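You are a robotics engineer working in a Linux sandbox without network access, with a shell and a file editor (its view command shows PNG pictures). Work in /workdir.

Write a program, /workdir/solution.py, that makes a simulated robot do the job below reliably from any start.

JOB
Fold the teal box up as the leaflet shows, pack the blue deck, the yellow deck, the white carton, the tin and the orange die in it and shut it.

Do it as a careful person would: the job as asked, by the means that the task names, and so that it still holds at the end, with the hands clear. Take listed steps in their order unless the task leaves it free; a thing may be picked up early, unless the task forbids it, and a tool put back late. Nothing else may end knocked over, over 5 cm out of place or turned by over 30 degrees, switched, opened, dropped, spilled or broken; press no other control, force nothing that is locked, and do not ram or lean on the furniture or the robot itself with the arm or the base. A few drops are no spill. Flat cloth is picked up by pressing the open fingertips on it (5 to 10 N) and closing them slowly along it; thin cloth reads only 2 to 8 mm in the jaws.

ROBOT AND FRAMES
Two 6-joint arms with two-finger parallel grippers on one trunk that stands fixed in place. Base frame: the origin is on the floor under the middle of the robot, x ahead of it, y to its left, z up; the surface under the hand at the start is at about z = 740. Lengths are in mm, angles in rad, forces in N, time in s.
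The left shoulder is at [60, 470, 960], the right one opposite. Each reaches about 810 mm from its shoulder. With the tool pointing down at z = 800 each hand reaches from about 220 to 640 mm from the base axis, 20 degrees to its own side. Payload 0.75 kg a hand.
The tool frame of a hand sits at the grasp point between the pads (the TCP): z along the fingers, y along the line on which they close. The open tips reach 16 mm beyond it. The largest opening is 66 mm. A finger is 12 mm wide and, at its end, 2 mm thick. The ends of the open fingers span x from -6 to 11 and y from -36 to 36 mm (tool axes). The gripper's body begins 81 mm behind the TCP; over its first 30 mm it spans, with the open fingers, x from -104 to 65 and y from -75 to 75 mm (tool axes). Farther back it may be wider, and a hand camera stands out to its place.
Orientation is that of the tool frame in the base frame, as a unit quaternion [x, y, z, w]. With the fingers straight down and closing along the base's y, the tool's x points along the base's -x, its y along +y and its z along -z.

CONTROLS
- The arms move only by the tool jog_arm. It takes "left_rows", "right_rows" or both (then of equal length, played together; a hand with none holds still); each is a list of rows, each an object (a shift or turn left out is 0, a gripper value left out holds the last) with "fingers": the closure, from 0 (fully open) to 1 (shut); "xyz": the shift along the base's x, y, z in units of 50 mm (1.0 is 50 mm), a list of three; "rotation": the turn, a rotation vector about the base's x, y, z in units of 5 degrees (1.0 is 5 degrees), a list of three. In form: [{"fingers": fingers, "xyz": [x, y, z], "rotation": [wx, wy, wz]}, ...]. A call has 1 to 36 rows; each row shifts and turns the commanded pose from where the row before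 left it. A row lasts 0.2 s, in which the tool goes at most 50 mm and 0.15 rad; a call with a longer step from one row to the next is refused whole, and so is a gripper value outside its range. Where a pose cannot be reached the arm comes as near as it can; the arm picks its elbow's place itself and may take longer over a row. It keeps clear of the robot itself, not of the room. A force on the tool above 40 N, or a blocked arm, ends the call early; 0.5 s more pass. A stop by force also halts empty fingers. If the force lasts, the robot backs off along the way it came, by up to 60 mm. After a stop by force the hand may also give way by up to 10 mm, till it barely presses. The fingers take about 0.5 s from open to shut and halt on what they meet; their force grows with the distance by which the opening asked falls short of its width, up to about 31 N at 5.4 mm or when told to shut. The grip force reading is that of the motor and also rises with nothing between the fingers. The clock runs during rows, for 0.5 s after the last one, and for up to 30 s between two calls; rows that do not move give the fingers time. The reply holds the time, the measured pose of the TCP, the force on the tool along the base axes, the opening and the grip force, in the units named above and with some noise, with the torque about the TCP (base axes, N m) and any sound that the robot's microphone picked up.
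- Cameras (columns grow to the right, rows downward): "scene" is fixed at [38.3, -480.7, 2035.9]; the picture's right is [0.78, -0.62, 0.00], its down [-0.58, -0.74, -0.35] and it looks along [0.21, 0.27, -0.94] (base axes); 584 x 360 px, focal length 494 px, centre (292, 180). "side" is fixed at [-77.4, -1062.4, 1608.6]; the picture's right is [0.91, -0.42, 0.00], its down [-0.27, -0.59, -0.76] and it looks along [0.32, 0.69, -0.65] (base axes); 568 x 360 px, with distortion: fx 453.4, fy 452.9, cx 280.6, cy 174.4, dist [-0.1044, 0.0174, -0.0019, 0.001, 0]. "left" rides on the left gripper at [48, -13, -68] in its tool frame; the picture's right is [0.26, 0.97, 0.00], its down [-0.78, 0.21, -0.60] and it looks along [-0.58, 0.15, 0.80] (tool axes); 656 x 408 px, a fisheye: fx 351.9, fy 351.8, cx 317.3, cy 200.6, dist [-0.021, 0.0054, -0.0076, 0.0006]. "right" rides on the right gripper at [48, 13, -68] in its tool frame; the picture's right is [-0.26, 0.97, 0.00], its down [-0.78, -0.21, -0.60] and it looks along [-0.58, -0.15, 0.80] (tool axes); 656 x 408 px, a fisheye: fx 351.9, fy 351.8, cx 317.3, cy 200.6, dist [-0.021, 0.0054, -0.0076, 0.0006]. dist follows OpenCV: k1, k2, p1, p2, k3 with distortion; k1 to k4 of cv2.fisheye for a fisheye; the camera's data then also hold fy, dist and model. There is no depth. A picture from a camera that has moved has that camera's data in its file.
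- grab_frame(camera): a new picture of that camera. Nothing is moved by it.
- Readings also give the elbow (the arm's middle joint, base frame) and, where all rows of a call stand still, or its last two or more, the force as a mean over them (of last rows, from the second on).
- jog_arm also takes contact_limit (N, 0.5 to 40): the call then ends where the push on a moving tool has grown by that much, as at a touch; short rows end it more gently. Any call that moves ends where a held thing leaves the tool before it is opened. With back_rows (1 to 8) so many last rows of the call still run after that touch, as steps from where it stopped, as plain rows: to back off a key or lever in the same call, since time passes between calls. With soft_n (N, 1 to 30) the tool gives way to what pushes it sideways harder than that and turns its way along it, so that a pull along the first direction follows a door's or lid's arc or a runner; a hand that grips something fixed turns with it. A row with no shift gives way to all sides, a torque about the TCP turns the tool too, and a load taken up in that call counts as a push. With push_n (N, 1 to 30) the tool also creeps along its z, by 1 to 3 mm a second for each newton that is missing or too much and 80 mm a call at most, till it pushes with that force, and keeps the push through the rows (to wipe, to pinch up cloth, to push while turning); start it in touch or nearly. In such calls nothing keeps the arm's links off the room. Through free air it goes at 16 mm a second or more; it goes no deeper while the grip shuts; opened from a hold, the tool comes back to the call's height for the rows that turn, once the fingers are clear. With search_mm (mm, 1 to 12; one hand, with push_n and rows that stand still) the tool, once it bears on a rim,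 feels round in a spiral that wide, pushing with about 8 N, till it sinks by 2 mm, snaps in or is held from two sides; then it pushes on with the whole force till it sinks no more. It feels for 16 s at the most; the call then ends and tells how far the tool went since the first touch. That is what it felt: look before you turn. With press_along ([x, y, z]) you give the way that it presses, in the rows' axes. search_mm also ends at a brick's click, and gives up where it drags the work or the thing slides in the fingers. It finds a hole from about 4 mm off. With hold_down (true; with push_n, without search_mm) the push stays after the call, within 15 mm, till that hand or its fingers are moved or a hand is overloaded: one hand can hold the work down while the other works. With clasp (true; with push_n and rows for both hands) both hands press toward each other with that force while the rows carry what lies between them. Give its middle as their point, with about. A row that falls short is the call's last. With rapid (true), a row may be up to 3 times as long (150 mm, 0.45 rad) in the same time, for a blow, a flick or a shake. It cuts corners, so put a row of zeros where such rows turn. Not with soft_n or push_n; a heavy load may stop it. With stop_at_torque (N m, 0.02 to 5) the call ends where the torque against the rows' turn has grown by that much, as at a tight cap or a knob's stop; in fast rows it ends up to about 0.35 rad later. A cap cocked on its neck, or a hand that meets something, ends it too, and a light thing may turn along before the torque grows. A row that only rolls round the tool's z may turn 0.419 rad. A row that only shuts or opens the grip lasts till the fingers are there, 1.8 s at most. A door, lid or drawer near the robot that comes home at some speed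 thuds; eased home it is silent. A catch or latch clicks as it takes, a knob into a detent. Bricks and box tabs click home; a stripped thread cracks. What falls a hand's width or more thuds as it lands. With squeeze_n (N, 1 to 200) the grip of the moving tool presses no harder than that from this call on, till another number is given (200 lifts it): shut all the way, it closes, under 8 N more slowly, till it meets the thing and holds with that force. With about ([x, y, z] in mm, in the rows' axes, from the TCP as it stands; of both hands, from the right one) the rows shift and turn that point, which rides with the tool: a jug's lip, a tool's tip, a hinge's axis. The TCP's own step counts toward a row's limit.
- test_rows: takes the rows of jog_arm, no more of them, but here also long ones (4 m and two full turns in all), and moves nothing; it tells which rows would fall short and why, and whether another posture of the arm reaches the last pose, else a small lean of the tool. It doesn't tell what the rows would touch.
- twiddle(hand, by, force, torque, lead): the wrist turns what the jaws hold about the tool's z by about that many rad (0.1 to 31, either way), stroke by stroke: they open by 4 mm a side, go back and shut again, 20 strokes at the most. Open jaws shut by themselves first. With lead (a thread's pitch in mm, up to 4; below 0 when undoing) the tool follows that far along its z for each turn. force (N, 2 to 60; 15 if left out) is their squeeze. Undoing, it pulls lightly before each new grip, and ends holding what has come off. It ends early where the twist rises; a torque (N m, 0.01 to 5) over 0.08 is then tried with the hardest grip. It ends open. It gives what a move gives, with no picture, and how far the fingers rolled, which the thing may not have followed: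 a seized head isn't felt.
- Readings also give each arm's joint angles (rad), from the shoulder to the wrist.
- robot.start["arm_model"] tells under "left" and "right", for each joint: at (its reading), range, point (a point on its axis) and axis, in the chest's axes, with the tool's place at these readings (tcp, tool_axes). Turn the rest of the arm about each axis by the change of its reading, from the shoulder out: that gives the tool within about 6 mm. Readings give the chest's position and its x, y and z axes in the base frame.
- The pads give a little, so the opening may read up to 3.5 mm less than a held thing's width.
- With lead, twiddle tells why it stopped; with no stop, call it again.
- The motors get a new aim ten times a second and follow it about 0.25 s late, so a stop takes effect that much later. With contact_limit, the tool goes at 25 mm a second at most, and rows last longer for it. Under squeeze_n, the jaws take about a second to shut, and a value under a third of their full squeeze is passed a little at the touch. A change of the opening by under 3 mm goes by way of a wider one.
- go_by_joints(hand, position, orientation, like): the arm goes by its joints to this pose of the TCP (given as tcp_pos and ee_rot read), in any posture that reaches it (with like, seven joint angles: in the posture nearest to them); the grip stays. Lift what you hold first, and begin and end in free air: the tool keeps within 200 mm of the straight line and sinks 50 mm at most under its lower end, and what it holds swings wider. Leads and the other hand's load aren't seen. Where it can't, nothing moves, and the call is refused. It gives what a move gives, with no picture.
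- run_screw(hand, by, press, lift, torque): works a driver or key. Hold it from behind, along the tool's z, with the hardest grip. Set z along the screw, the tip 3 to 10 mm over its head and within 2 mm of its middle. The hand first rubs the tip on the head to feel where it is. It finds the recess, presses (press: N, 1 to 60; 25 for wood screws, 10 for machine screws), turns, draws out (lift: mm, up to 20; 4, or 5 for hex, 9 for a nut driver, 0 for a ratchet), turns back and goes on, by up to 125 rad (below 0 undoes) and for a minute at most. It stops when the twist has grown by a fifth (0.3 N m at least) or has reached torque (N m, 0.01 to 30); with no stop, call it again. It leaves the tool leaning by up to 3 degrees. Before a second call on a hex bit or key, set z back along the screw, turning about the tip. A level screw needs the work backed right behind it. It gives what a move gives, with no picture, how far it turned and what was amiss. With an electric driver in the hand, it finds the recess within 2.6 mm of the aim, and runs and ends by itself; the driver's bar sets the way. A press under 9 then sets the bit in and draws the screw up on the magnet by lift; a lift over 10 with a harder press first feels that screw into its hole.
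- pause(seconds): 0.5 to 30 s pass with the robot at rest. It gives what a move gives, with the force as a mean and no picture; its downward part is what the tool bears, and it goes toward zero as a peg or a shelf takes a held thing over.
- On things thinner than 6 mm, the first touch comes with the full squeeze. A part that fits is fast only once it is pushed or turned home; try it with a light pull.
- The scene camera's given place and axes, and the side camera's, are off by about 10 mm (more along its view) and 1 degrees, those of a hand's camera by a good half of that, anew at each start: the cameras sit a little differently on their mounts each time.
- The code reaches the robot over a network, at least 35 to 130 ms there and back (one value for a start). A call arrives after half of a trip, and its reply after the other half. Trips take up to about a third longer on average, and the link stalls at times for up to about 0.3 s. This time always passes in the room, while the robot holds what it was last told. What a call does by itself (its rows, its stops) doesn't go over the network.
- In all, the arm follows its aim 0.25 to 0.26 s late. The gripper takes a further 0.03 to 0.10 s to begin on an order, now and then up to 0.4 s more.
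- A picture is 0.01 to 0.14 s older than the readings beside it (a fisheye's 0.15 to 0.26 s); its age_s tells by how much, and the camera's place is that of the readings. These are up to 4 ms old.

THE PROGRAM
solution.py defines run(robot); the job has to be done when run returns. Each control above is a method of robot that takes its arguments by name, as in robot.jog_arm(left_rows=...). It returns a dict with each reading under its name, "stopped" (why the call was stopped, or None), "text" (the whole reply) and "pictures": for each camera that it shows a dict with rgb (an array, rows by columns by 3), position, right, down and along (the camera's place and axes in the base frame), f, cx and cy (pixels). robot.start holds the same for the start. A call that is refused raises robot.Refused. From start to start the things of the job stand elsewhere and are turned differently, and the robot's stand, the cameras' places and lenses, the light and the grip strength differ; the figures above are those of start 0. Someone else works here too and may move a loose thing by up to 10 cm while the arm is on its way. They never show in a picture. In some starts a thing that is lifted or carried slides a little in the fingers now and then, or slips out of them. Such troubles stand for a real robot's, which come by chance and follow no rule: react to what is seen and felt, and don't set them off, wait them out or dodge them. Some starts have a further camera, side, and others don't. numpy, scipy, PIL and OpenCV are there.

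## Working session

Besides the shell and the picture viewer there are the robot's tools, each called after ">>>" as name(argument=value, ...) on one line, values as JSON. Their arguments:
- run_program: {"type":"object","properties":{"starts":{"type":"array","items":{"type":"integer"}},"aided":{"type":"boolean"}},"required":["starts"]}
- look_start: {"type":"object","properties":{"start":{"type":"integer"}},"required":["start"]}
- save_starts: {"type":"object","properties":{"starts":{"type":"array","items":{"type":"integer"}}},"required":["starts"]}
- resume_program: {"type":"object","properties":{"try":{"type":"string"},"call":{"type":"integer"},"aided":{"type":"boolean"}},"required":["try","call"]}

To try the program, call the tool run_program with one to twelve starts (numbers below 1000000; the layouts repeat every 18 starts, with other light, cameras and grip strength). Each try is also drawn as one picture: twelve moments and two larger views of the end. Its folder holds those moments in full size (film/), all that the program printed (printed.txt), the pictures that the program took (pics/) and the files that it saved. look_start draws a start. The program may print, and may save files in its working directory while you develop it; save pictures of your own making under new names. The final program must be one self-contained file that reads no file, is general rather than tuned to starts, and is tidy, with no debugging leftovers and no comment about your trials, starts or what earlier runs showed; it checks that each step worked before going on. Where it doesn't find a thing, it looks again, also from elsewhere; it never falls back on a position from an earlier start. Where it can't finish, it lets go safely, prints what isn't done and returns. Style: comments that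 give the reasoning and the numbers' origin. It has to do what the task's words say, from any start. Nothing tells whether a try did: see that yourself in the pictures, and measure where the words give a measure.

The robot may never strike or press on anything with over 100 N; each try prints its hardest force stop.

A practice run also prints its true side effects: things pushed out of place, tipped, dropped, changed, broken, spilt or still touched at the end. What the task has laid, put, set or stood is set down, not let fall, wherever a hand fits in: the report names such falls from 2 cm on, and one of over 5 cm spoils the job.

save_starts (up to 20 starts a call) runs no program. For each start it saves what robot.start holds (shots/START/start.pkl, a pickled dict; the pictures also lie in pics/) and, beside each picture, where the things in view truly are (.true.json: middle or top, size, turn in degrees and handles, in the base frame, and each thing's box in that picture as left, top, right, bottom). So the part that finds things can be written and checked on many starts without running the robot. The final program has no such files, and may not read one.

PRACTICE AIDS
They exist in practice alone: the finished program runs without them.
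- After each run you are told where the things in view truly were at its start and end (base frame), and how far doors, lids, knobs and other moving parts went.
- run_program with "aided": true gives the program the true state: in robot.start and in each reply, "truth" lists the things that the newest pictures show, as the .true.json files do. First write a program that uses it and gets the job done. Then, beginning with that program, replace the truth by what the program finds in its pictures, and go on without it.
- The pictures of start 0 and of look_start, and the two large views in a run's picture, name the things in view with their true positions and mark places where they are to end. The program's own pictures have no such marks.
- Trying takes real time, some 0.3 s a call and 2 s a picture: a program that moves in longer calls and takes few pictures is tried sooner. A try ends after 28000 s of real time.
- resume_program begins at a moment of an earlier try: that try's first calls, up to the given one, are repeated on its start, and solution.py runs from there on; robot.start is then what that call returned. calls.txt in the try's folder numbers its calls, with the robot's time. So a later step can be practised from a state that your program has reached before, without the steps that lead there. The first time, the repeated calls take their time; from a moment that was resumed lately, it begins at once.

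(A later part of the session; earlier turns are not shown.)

View /tmp/a.png

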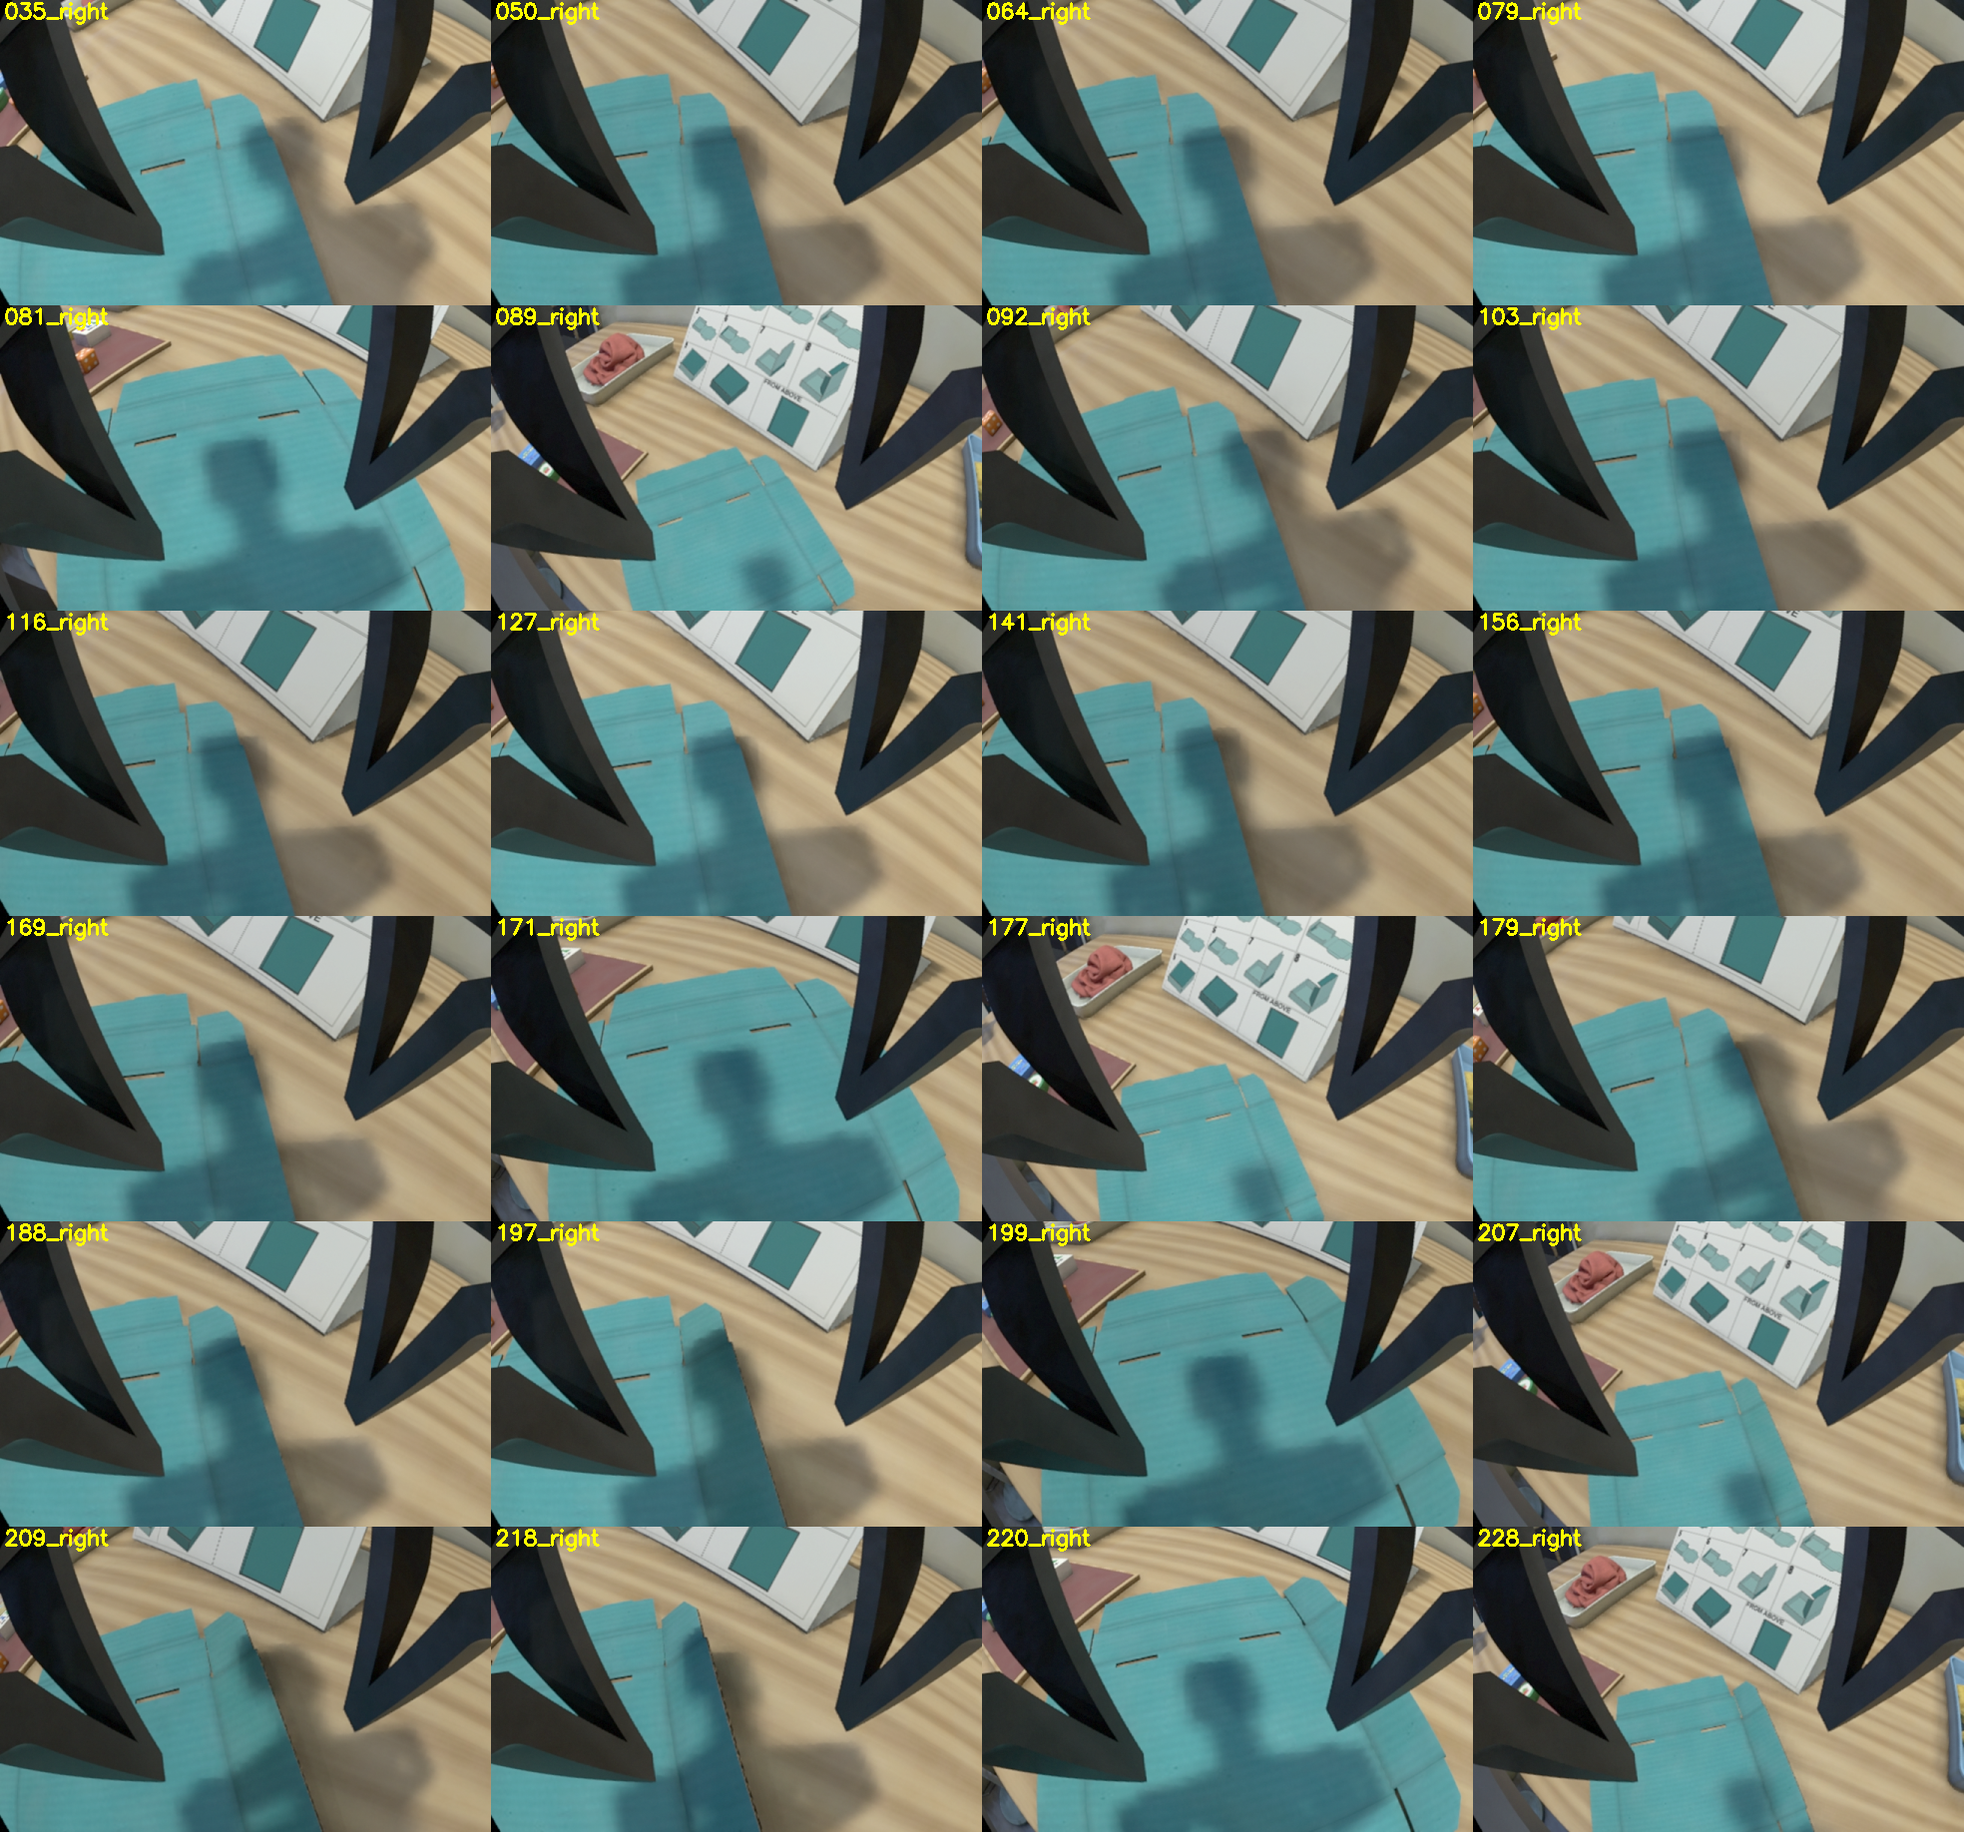

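View /tmp/b.png

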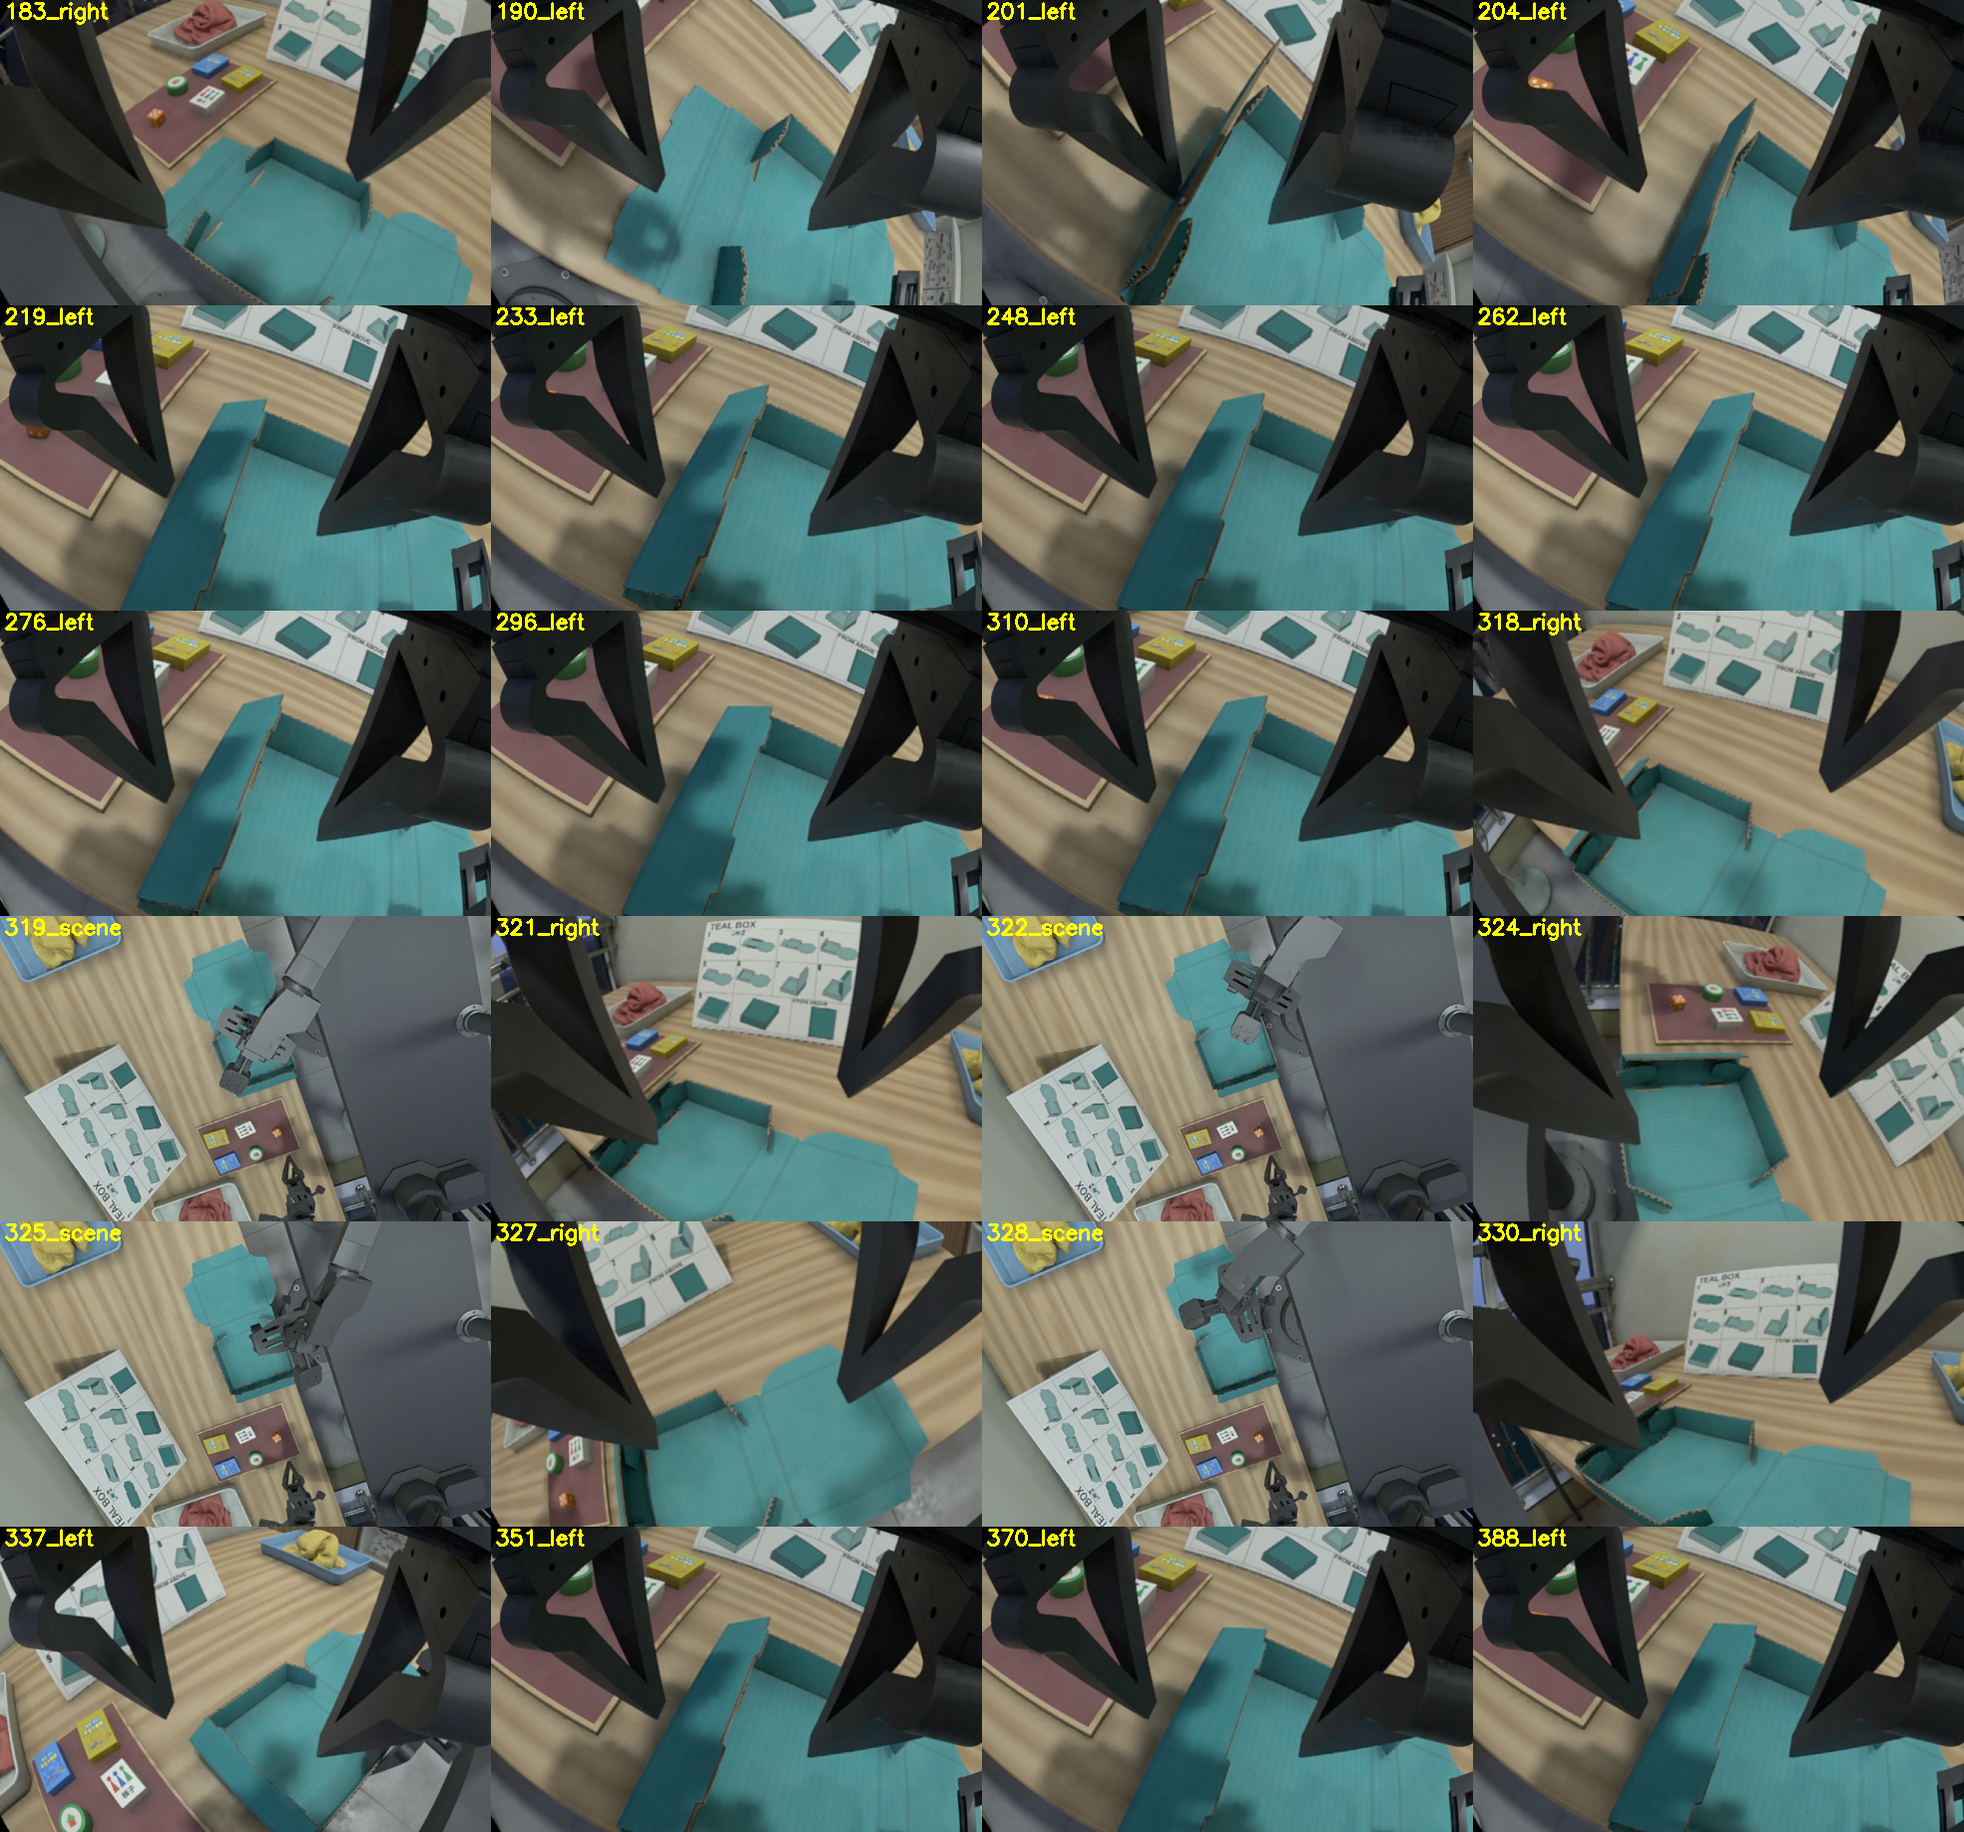

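```bash
cd /workdir; grep -n "def \|^class " src/h_job.py; sed -n '/^class Walls/,/^class Lid/p' src/h_job.py
```

```text
5:class Handling(Watch):
13:    def near_x(self):
19:    def blank_y(self):
24:    def front_place(self):
29:    def gape(self):
34:    def grip_z(self):
38:    def front_cut(self, x, lean=0):
41:    def back_cut(self, x):
44:    def stand_off(self, hand):
50:    def take_hold(self, hand, spots, place, later=lambda grip: []):
68:    def release(self):
76:    def square(self, x):
84:    def hold_side(self, *places):
87:        def take():
96:    def hold_front(self, *place, spots=(-45,)):
101:    def pin(self, along=(0.25, -0.4, -1), spots=(-30,), look=False):
104:        def way():
122:    def shove(self, hand, start, end, z):
135:    def make_room(self):
147:    def put_board_back(self):
163:    def put_back(self):
170:    def withdraw(self):
181:    def attempt(self, step, creases):
200:class Walls(Handling):
203:    def slide(self, x, y):
206:        def ways():
225:    def lever_cut(self, s):
227:        def ways():
234:    def lever(self, s, firm):
252:    def roll_wall(self, s, place):
258:        def arc(grip, angles, box=None):
276:    def side_wall(self, s, place):
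277:        def hover():
298:    def side_walls(self):
308:    def survey_ear(self, s, end, moved):
312:    def roll_ear(self, s, end, latched):
318:        def pose(side, angle, up=low, opening=0.0, step=5.0):
337:    def ear(self, s, end, least, latched=False):
354:    def ears(self):
363:    def raise_front(self):
369:        def outer(u, z, tilt=-40, opening=OPEN, step=5, lean=0):
401:    def roll_over(self):
406:        def inner(u, z, tilt, opening, down=0, inward=0, step=4):
446:    def check_front(self):
455:    def front_wall(self):
482:    def back_ears(self):
495:def ear_name(s, end):
501:class Lid(Walls):
504:    def hold_for_lid(self, x=405):
511:    def survey_lid(self, x=0):
515:    def lift_lid(self):
520:        def outer(u, z, tilt=-48, step=8):
523:        def arc(*angles):
538:    def raise_lid(self):
546:    def roll_wing(self, s):
555:        def pose(side, slant, angles, out=0.0, opening=0.0, step=5.0):
572:    def crease_wing(self, s, spot):
579:        def pose(side, tilt, span, ask=None, back=0.0, gap=0.0, step=3.0, out=0.0):
587:        def span(tilt):
609:    def wings(self):
624:    def roll_flap(self):
629:        def pose(side, low, angle, back=0.0, opening=0.0):
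644:    def flap(self):
655:class Job(Lid):
659:    def tucked(self):
664:    def line(self):
669:    def set_down(self, within=35):
688:    def carrying(self, thing, hand, lean, yaw, y, slide, high=0, farther=0):
699:        def pose(place, yaw, opening=None, step=20.0, push=0):
710:    def transfer(self, thing):
723:    def box_unmoved(self, hand):
728:    def lower(self, thing, hand, *plan):
746:    def stow(self, thing):
779:        def holds():
806:    def stowed(self, thing, within):
811:    def check_packed(self):
821:    def fill(self):
833:    def pack(self):
839:    def prop_lid(self):
848:        def behind(u, z, opening=60, tilt=-45, step=8, inward=0):
860:    def tuck_flap(self, behind):
867:        def on_flap(most, angle, gap=0.0, push=0, step=4, opening=28, spot=21):
876:        def both(inward, *poses):
903:    def tuck(self):
916:    def check_lid(self):
923:    def press_lid(self):
939:    def shut(self):
951:    def finish(self):
959:    def give_up(self):
985:def run(robot):
class Walls(Handling):
    """Side walls up, ears in, and the front wall rolled over them till its tabs click in."""

    def slide(self, x, y):
        """Drags the flat blank under the open fingertips. They hold better on the card than it
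        does on the table; the 12 mm more make up for what the soft arm trails."""
        def ways():
            far = vec(x, y) + 12 * unit(vec(x, y) - self.box.place[:2])
            for lean in (0, 15, 25, 35):
                for outward, camera in (((1, 0), (0, -1)), ((0, 1), (-1, 0))):
                    start, end = (Section(box, 0, -40, outward, camera, lean)
                                  for box in (self.box, self.box.moved(*far, self.box.yaw)))
                    poses = [start.pose(0, 70, 0, OPEN, step=30), start.pose(0, 10, 0, OPEN, step=12),
                             start.pose(0, CARD, 0, OPEN, push=12, step=1.5),
                             end.pose(0, CARD, 0, OPEN, push=12, step=6)]
                    yield poses, poses
        self.approach("right", lambda: first(self.right, ways())[0])
        poses = first(self.right, ways())
        self.rig.go("right", poses[:2], within=2)
        self.rig.move("right", poses[2:3], rest=2)
        self.rig.move("right", poses[3:], rest=3)
        let_go(self.rig, "right", 70)
        self.box = self.box.moved(x, y, self.box.yaw)
        self.survey("right")

    def lever_cut(self, s):
        """A plane across side wall s in which the right hand can do a Lever's first and last poses."""
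        def ways():
            for lean, y, camera in product((0, 12, 20), (-10, -30, 15, -45, 40), (-1, 1)):
                cut = Section(self.box, s * SIDE_X, y, (s, 0), (0, camera), -camera * lean)
                yield cut, [cut.pose(54, 70, -4, OPEN, 1), cut.pose(54, -8, -4, OPEN, 1),
                            cut.pose(-34, 0, 38, 30, -1), cut.pose(-34, 0, 38, 12, -1)]
        return first(self.right, ways())

    def lever(self, s, firm):
        """One go at a side wall, of the kind that its present angle calls for."""
        name = f"side{s}"
        rest, lever = self.box.angle[name], Lever(self.rig, "right", self.lever_cut(s), WALL)
        # After a slip, as after a good stroke, the next picture tells how far the wall has got.
        with suppress(Slipped):
            if rest < 10 and firm:
                dbg('firm')
                lever.wrench(29 + 3 * s)
            elif rest < 19:
                lever.prise(rest)
            else:
                lever.turn_over(rest)
        let_go(self.rig, "right", 70)
        self.expect({name: (rest + (5 if rest < 10 and firm else 20 if rest < 19 else 35), 20)})
        if not self.see("right", (12, 3)):
            self.survey("right")

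    def roll_wall(self, s, place):
        """Pinches a half raised side wall, carries the blank to a place by it, and bends the wall to
        143 degrees against the table, from which it springs back to about 80."""
        rig, name = self.rig, f"side{s}"
        start = max(self.box.angle[name], 75)

        def arc(grip, angles, box=None):
            return [grip.cut(box).holding(a, 17, 0, 1) for a in angles]
        grips = [Grip(rig, "right", self.box, s * SIDE_X, y, camera, -camera * lean)
                 for lean, y, camera in product((0, 15, 25), (-10, -35), (-1, 1))]
        ways = ((g, [g.cut().holding(start, 75), *arc(g, (start, 90)), *arc(g, (90, 143), Box(*place))]) for g in grips)
        grip = first(self.right, ways)
        cut = grip.cut()
        self.go("right", [cut.holding(start, 70, 50, step=30), cut.holding(start, 17, 50, 1, 12)], within=2.5)
        rig.move("right", arc(grip, [start]), rest=3, squeeze_n=200)
        if grip.holds:
            grip.carry(*place)
            rig.move("right", arc(grip, (100, 115, 130, 143)), rest=22)
            rig.move("right", arc(grip, (125, 105, 88)))
        let_go(rig, "right", 70, 46)
        self.box = grip.box
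        self.expect({name: (80, 20)})
        self.survey("right", moved=(12, 4))

    def side_wall(self, s, place):
        def hover():
            return self.lever_cut(s).pose(WALL + 5, 70, -4, OPEN, 1, step=30)
        name = f"side{s}"
        self.approach("right", hover)
        for k in range(14):
            if self.box.angle[name] < 50:
                # Each stroke draws the blank along. Nearer than 335 mm, the tilted hand would meet the stand.
                # Beside a flat near wall a fingertip needs 15 mm of table; it gets more after each failure.
                flat = s < 0 and self.box.angle[name] < 10
                least = max(335, self.table_edge + 155 + 2 * k) if flat else 335
                if self.box.x < least:
                    self.slide(least + 30, min(self.box.y, self.blank_y))
                    self.approach("right", hover)
                # Some edges slip off in the gentle stroke and some in the firm one, so they take turns.
                self.lever(s, firm=k % 2 == (s < 0))
            else:
                self.roll_wall(s, place)
                if self.box.angle[name] > 70 and self.box.off(Box(*place)) < 40:
                    return
        raise Failed("a side wall would not stay up")

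    def side_walls(self):
        """The far wall is first. By it the blank is set square, with the near wall's edge (140 mm
        from the middle) well on the table."""
        for _ in range(3):
            # Beyond 520 mm from the shoulder the hand can't stand upright at the far edge.
            if np.linalg.norm((self.box.at(SIDE_X, 0) - self.right.shoulder)[:2]) > 520:
                self.slide(368, min(self.box.y, self.blank_y - 5))
        self.side_wall(1, (max(390, self.table_edge + 172), self.blank_y, 0))
        self.side_wall(-1, (382, self.blank_y, 0))

    def survey_ear(self, s, end, moved):
        """The picture reaches less far toward the arm than away from it, so the aim is drawn that way."""
        self.survey("right", (s * 45 - 15, end * 40 - 10, 20), moved)

    def roll_ear(self, s, end, latched):
        """Pinches an ear from above and swings it round its crease. The loose box follows part of
        the way; once the front wall is latched and held, an ear can be bent farther."""
        rig, box, name = self.rig, self.box, ear_name(s, end)
        most, r, low = (160, 38, 20) if latched else (140, 32, 17)

        def pose(side, angle, up=low, opening=0.0, step=5.0):
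            # An ear past the square stands on the floor, and so holds its wall at about 82 degrees.
            wall = 89 if latched else np.interp(angle, (30, 90), (89, 82))
            return box.bent({name: angle, f"side{s}": wall}).holding(
                name, s * (SIDE_X + up), end * (EAR_Y + r), (-s, 0), side, opening, step)
        now = box.angle[name]
        angles = np.linspace(now, most, 7)
        side = first(self.right, ((k, [pose(k, a) for a in angles]) for k in (1, -1)))
        self.go("right", [pose(side, now, 70, 40), pose(side, now, low, 40, 12)], within=2)
        rig.move("right", [pose(side, now)], rest=3, squeeze_n=200)
        rig.move("right", [pose(side, a, step=5 if a < 115 else 0.8) for a in angles], rest=15)
        self.note("right")
        # The ear is led back to where it stays by itself, or it would kick the box as the jaws open.
        free = 0.58 * most
        rig.move("right", [pose(side, 110), pose(side, free), *[pose(side, free, opening=30)] * 2,
                           pose(side, free, 70, 30, 15)])
        self.expect({name: (max(now, 55), 20)})
        self.survey_ear(s, end, (4, 2) if latched else (20, 8))

    def ear(self, s, end, least, latched=False):
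        name = ear_name(s, end)
        for _ in range(4):
            if self.box.angle[name] < least:
                # The gripper's body swings out some 100 mm beyond the crease. It is to stay over the
                # near part of the table, where the blank lay and nothing else stands.
                if not latched and self.box.at(s * SIDE_X, end * EAR_Y)[0] > 495:
                    self.square(378)
                try:
                    self.roll_ear(s, end, latched)
                except OutOfReach:
                    if latched:
                        raise
                    self.square(395 - 12 * s)
        if self.box.angle[name] < least - 12:
            raise Failed("an ear would not stay folded")

    def ears(self):
        """From about 60 degrees on, the rising front wall pushes an ear home instead of jamming on it."""
        self.ear(1, 1, 62)
        ears = [(1, -1), (-1, -1), (-1, 1)]
        while ears:
            # The loose box turns along with an ear, so the next one is to turn it back.
            ears.sort(key=lambda ear: ear[0] * ear[1] * self.box.yaw)
            self.ear(*ears.pop(0), 62)

    def raise_front(self):
        """The right hand lifts the box, so that a left finger gets under the flat front wall, and
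        then holds it down. The finger sweeps the wall upright and bends its top over the ears."""
        rig, left, end = self.rig, self.left, self.front_place
        grip = self.hold_side((max(395, self.table_edge + 112), min(self.board_edge - 215, -165), 0), end)

        def outer(u, z, tilt=-40, opening=OPEN, step=5, lean=0):
            return self.front_cut(-55, lean).pose(u, z, tilt, opening, 1, step=step)
        # Flat, the wall with its top and the inner wall ends at u = 94.
        self.approach("left", lambda: outer(100, 90, step=30))
        grip.hold(32)
        rig.go("left", [outer(100, 70, step=30), outer(100, 18, step=12)], within=2.5)
        rig.move("left", [outer(88, 8), outer(70, 7)])
        # The side wall leans in meanwhile, so that its ear passes inside the front wall's end.
        grip.wall = 78
        grip.hold(push=15, step=3)
        rig.move("left", [outer(70 * cosd(a), 70 * sind(a)) for a in (10, 25, 40, 55, 70)])
        self.note("left")
        # With the wall up, both hands take the box toward the left arm, which the rest needs.
        grip.hold(push=4)
        self.box = grip.box = self.box.moved(*end)
        rig.play({"left": left.plan([outer(8, 72, opening=40, step=6, lean=10)]),
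                  "right": self.right.plan([grip.pose(push=4, step=6)])})
        grip.wall = 89
        grip.hold(push=20)
        self.expect({"front": (72, 9), "top": (12, 8), "inner": (0, 3), "front ear1": (85, 5), "front ear-1": (88, 5)})
        self.see("left", (6, 2.5))
        # An arc of 30 mm round the wall's top.
        arc = [outer(-3.5 - 30 * sind(a), 47 + 30 * cosd(a), -40 + a / 9, 32, 3, 10) for a in (0, 20, 40, 60, 80, 90)]
        rig.move("left", arc, rest=8)
        self.note("left")
        rig.move("left", [outer(-20, 75, -32, 32, lean=10), outer(35, 105, -30, 20, 15, 10),
                          outer(70, 110, -30, OPEN, 15, 10)])
        self.expect({"front": (51, 20), "top": (34, 12), "inner": (2, 4),
                     "front ear1": (82, 5), "front ear-1": (86, 5)})
        if not self.see("left"):
            self.survey("left")

    def roll_over(self):
        """The left hand's outer finger keeps the front wall upright while its inner one folds the
        inner wall down. The jaws then squeeze the two together, and the tabs are pushed into their slots."""
        rig, cut, clicks = self.rig, self.front_cut(-52, 10), self.rig.clicks

        def inner(u, z, tilt, opening, down=0, inward=0, step=4):
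            return cut.pose(u, z, tilt, opening, -1, push=down, inward=inward, step=step)
        if self.box.angle["inner"] < 30:
            # The shut fingers sweep the wall up again, and open as the inner one passes over its top.
            rig.go("left", [inner(70, 95, -25, 0, step=10), inner(65, 52, -25, 0, step=10)])
            sweep = (50, -25, 0), (62, -30, 0), (75, -38, 28), (90, -44, 56)
            rig.move("left", [inner(73 * cosd(a), 73 * sind(a), tilt, opening) for a, tilt, opening in sweep])
            rig.move("left", [inner(-24, 69, -46, 60, inward=2)])
        else:
            # A wall that has sprung out again is curled already, so the outer finger takes it from below.
            front = self.box.angle["front"]
            rig.go("left", [cut.pose(WALL * cosd(front) + 9, z, -42, 62, 1, step=15)
                            for z in (70, max(14, WALL * sind(front) - 14))])
            rig.move("left", [cut.pose(2 + 25 * cosd(a), 25 * sind(a), -42, 62, 1, inward=2, step=4)
                              for a in (35, 55, 75, 88)])
        rig.move("left", [inner(-35, 55, -42, 56, 5)], squeeze_n=25)
        # As the hand rights itself, the opening keeps the outer fingertip on the wall's face (u = 2.5).
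        fold = (-37, 38, -24, 8), (-32, 25, -10, 7), (-27, 14, -2, 7), (-26, 3, 0, 10)
        rig.move("left", [inner(u, z, tilt, (2.5 - u) / cosd(tilt), down, step=3) for u, z, tilt, down in fold], rest=2)
        for _ in range(3):
            rig.move("left", [inner(-26, 3, 0, 28, 4), inner(-17, 3, 0, 18, 2, step=2), inner(-8, 6, 0, 9, step=1.5),
                              inner(-5, 9, 0, 3, step=1)], rest=3, squeeze_n=200)
            self.note("left")
            # The double wall is 9.5 mm thick. Over 13 mm, the inner wall's edge is caught on the floor.
            if self.left.opening < 13:
                break
            rig.move("left", [inner(-29, 10, 0, 31), inner(-29, 3, 0, 31, 10, step=2)], rest=2)
        # Under a light squeeze the pads slide down the wall and drag its tabs home: one click for each.
        for k, squeeze in enumerate((6, 6, 8, 4.5, 10)):
            if rig.clicks < clicks + 2 and self.left.opening < 13:
                if k:
                    rig.move("left", [inner(-10, 4, 0, 13, step=1), inner(-10, 13, 0, 13, step=2),
                                      inner(-5, 13, 0, 3, step=1)], rest=3, squeeze_n=200)
                # The push ends before the jaws open, or the fingers would shoot down on the table.
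                drag = [inner(-5, 3, 0, 3, 10 + 1.5 * squeeze, step=0.5)] * 6 + [inner(-5, 3, 0, 3, 3)]
                rig.move("left", [inner(-5, 9, 0, 3)] * 3 + drag, squeeze_n=squeeze)
                self.note("left")
        rig.move("left", [cut.pose(-3.5, 6, 0, 30)] * 2, squeeze_n=200)
        self.check_front()

    def check_front(self):
        """Lets go of the front wall and looks whether it stays latched or springs out."""
        cut = self.front_cut(-52, 10)
        self.rig.move("left", [cut.pose(-3.5, 60, -8, 36, step=15), cut.pose(0, 100, -15, OPEN, step=15)])
        self.expect({"front": (89, 8), "top": (83, 8), "inner": (96, 8), "front ear1": (87, 3), "front ear-1": (88, 3),
                     "side1": (89, 3), "side-1": (89, 2)}, {"front": 48, "top": 54, "inner": 60, "side1": 83})
        if not self.see("left"):
            self.survey("left")

    def front_wall(self):
        """Done when the wall has been pressed home, and either both tabs have clicked or it is seen to stay."""
        rig, clicks, pressed = self.rig, self.rig.clicks, False
        for _ in range(8):
            if self.box.angle["front"] < 22:
                self.release()
                self.raise_front()
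            elif not self.grip:
                self.hold_side(self.front_place).hold(push=20)
                self.survey("left", (0, 60, 20), (10, 3))
            elif self.box.angle["front"] < 75:
                self.roll_over()
                pressed = False
            else:
                self.pin()
                if rig.clicks >= clicks + 2 or pressed:
                    self.release()
                    # Latched, these angles are fixed by the blank's own measures.
                    self.expect({"front": (89.5, 0.3), "top": (83, 0.3), "inner": (96, 0.3), "front ear1": (89.5, 0.3),
                                 "front ear-1": (89.5, 0.3), "side1": (90.5, 1), "side-1": (89.5, 1)})
                    # The hand that held the side wall has pushed its back ear some way out again.
                    self.expect({"back ear-1": (65, 15)})
                    return self.survey_ear(-1, -1, (6, 2))
                self.check_front()
                pressed = True
        raise Failed("the front wall would not roll over")

    def back_ears(self):
        """With the left hand still pinning the box, the back ears are bent till they stay square.
        Else they would spring the back wall, and with it the lid, open again."""
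        if not self.left.push.any():
            self.hold_front(*self.front_place)
            self.release()
            self.pin(look=True)
            self.survey_ear(-1, -1, (10, 3))
        for s in (-1, 1):
            self.ear(s, -1, 85, True)
        let_go(self.rig, "left", 40, 0)


def ear_name(s, end):
    return f"{'front' if end > 0 else 'back'} ear{s}"


# ---------------------------------------------------------------- the leaflet's pictures 7 and 8

class Lid(Walls):
```

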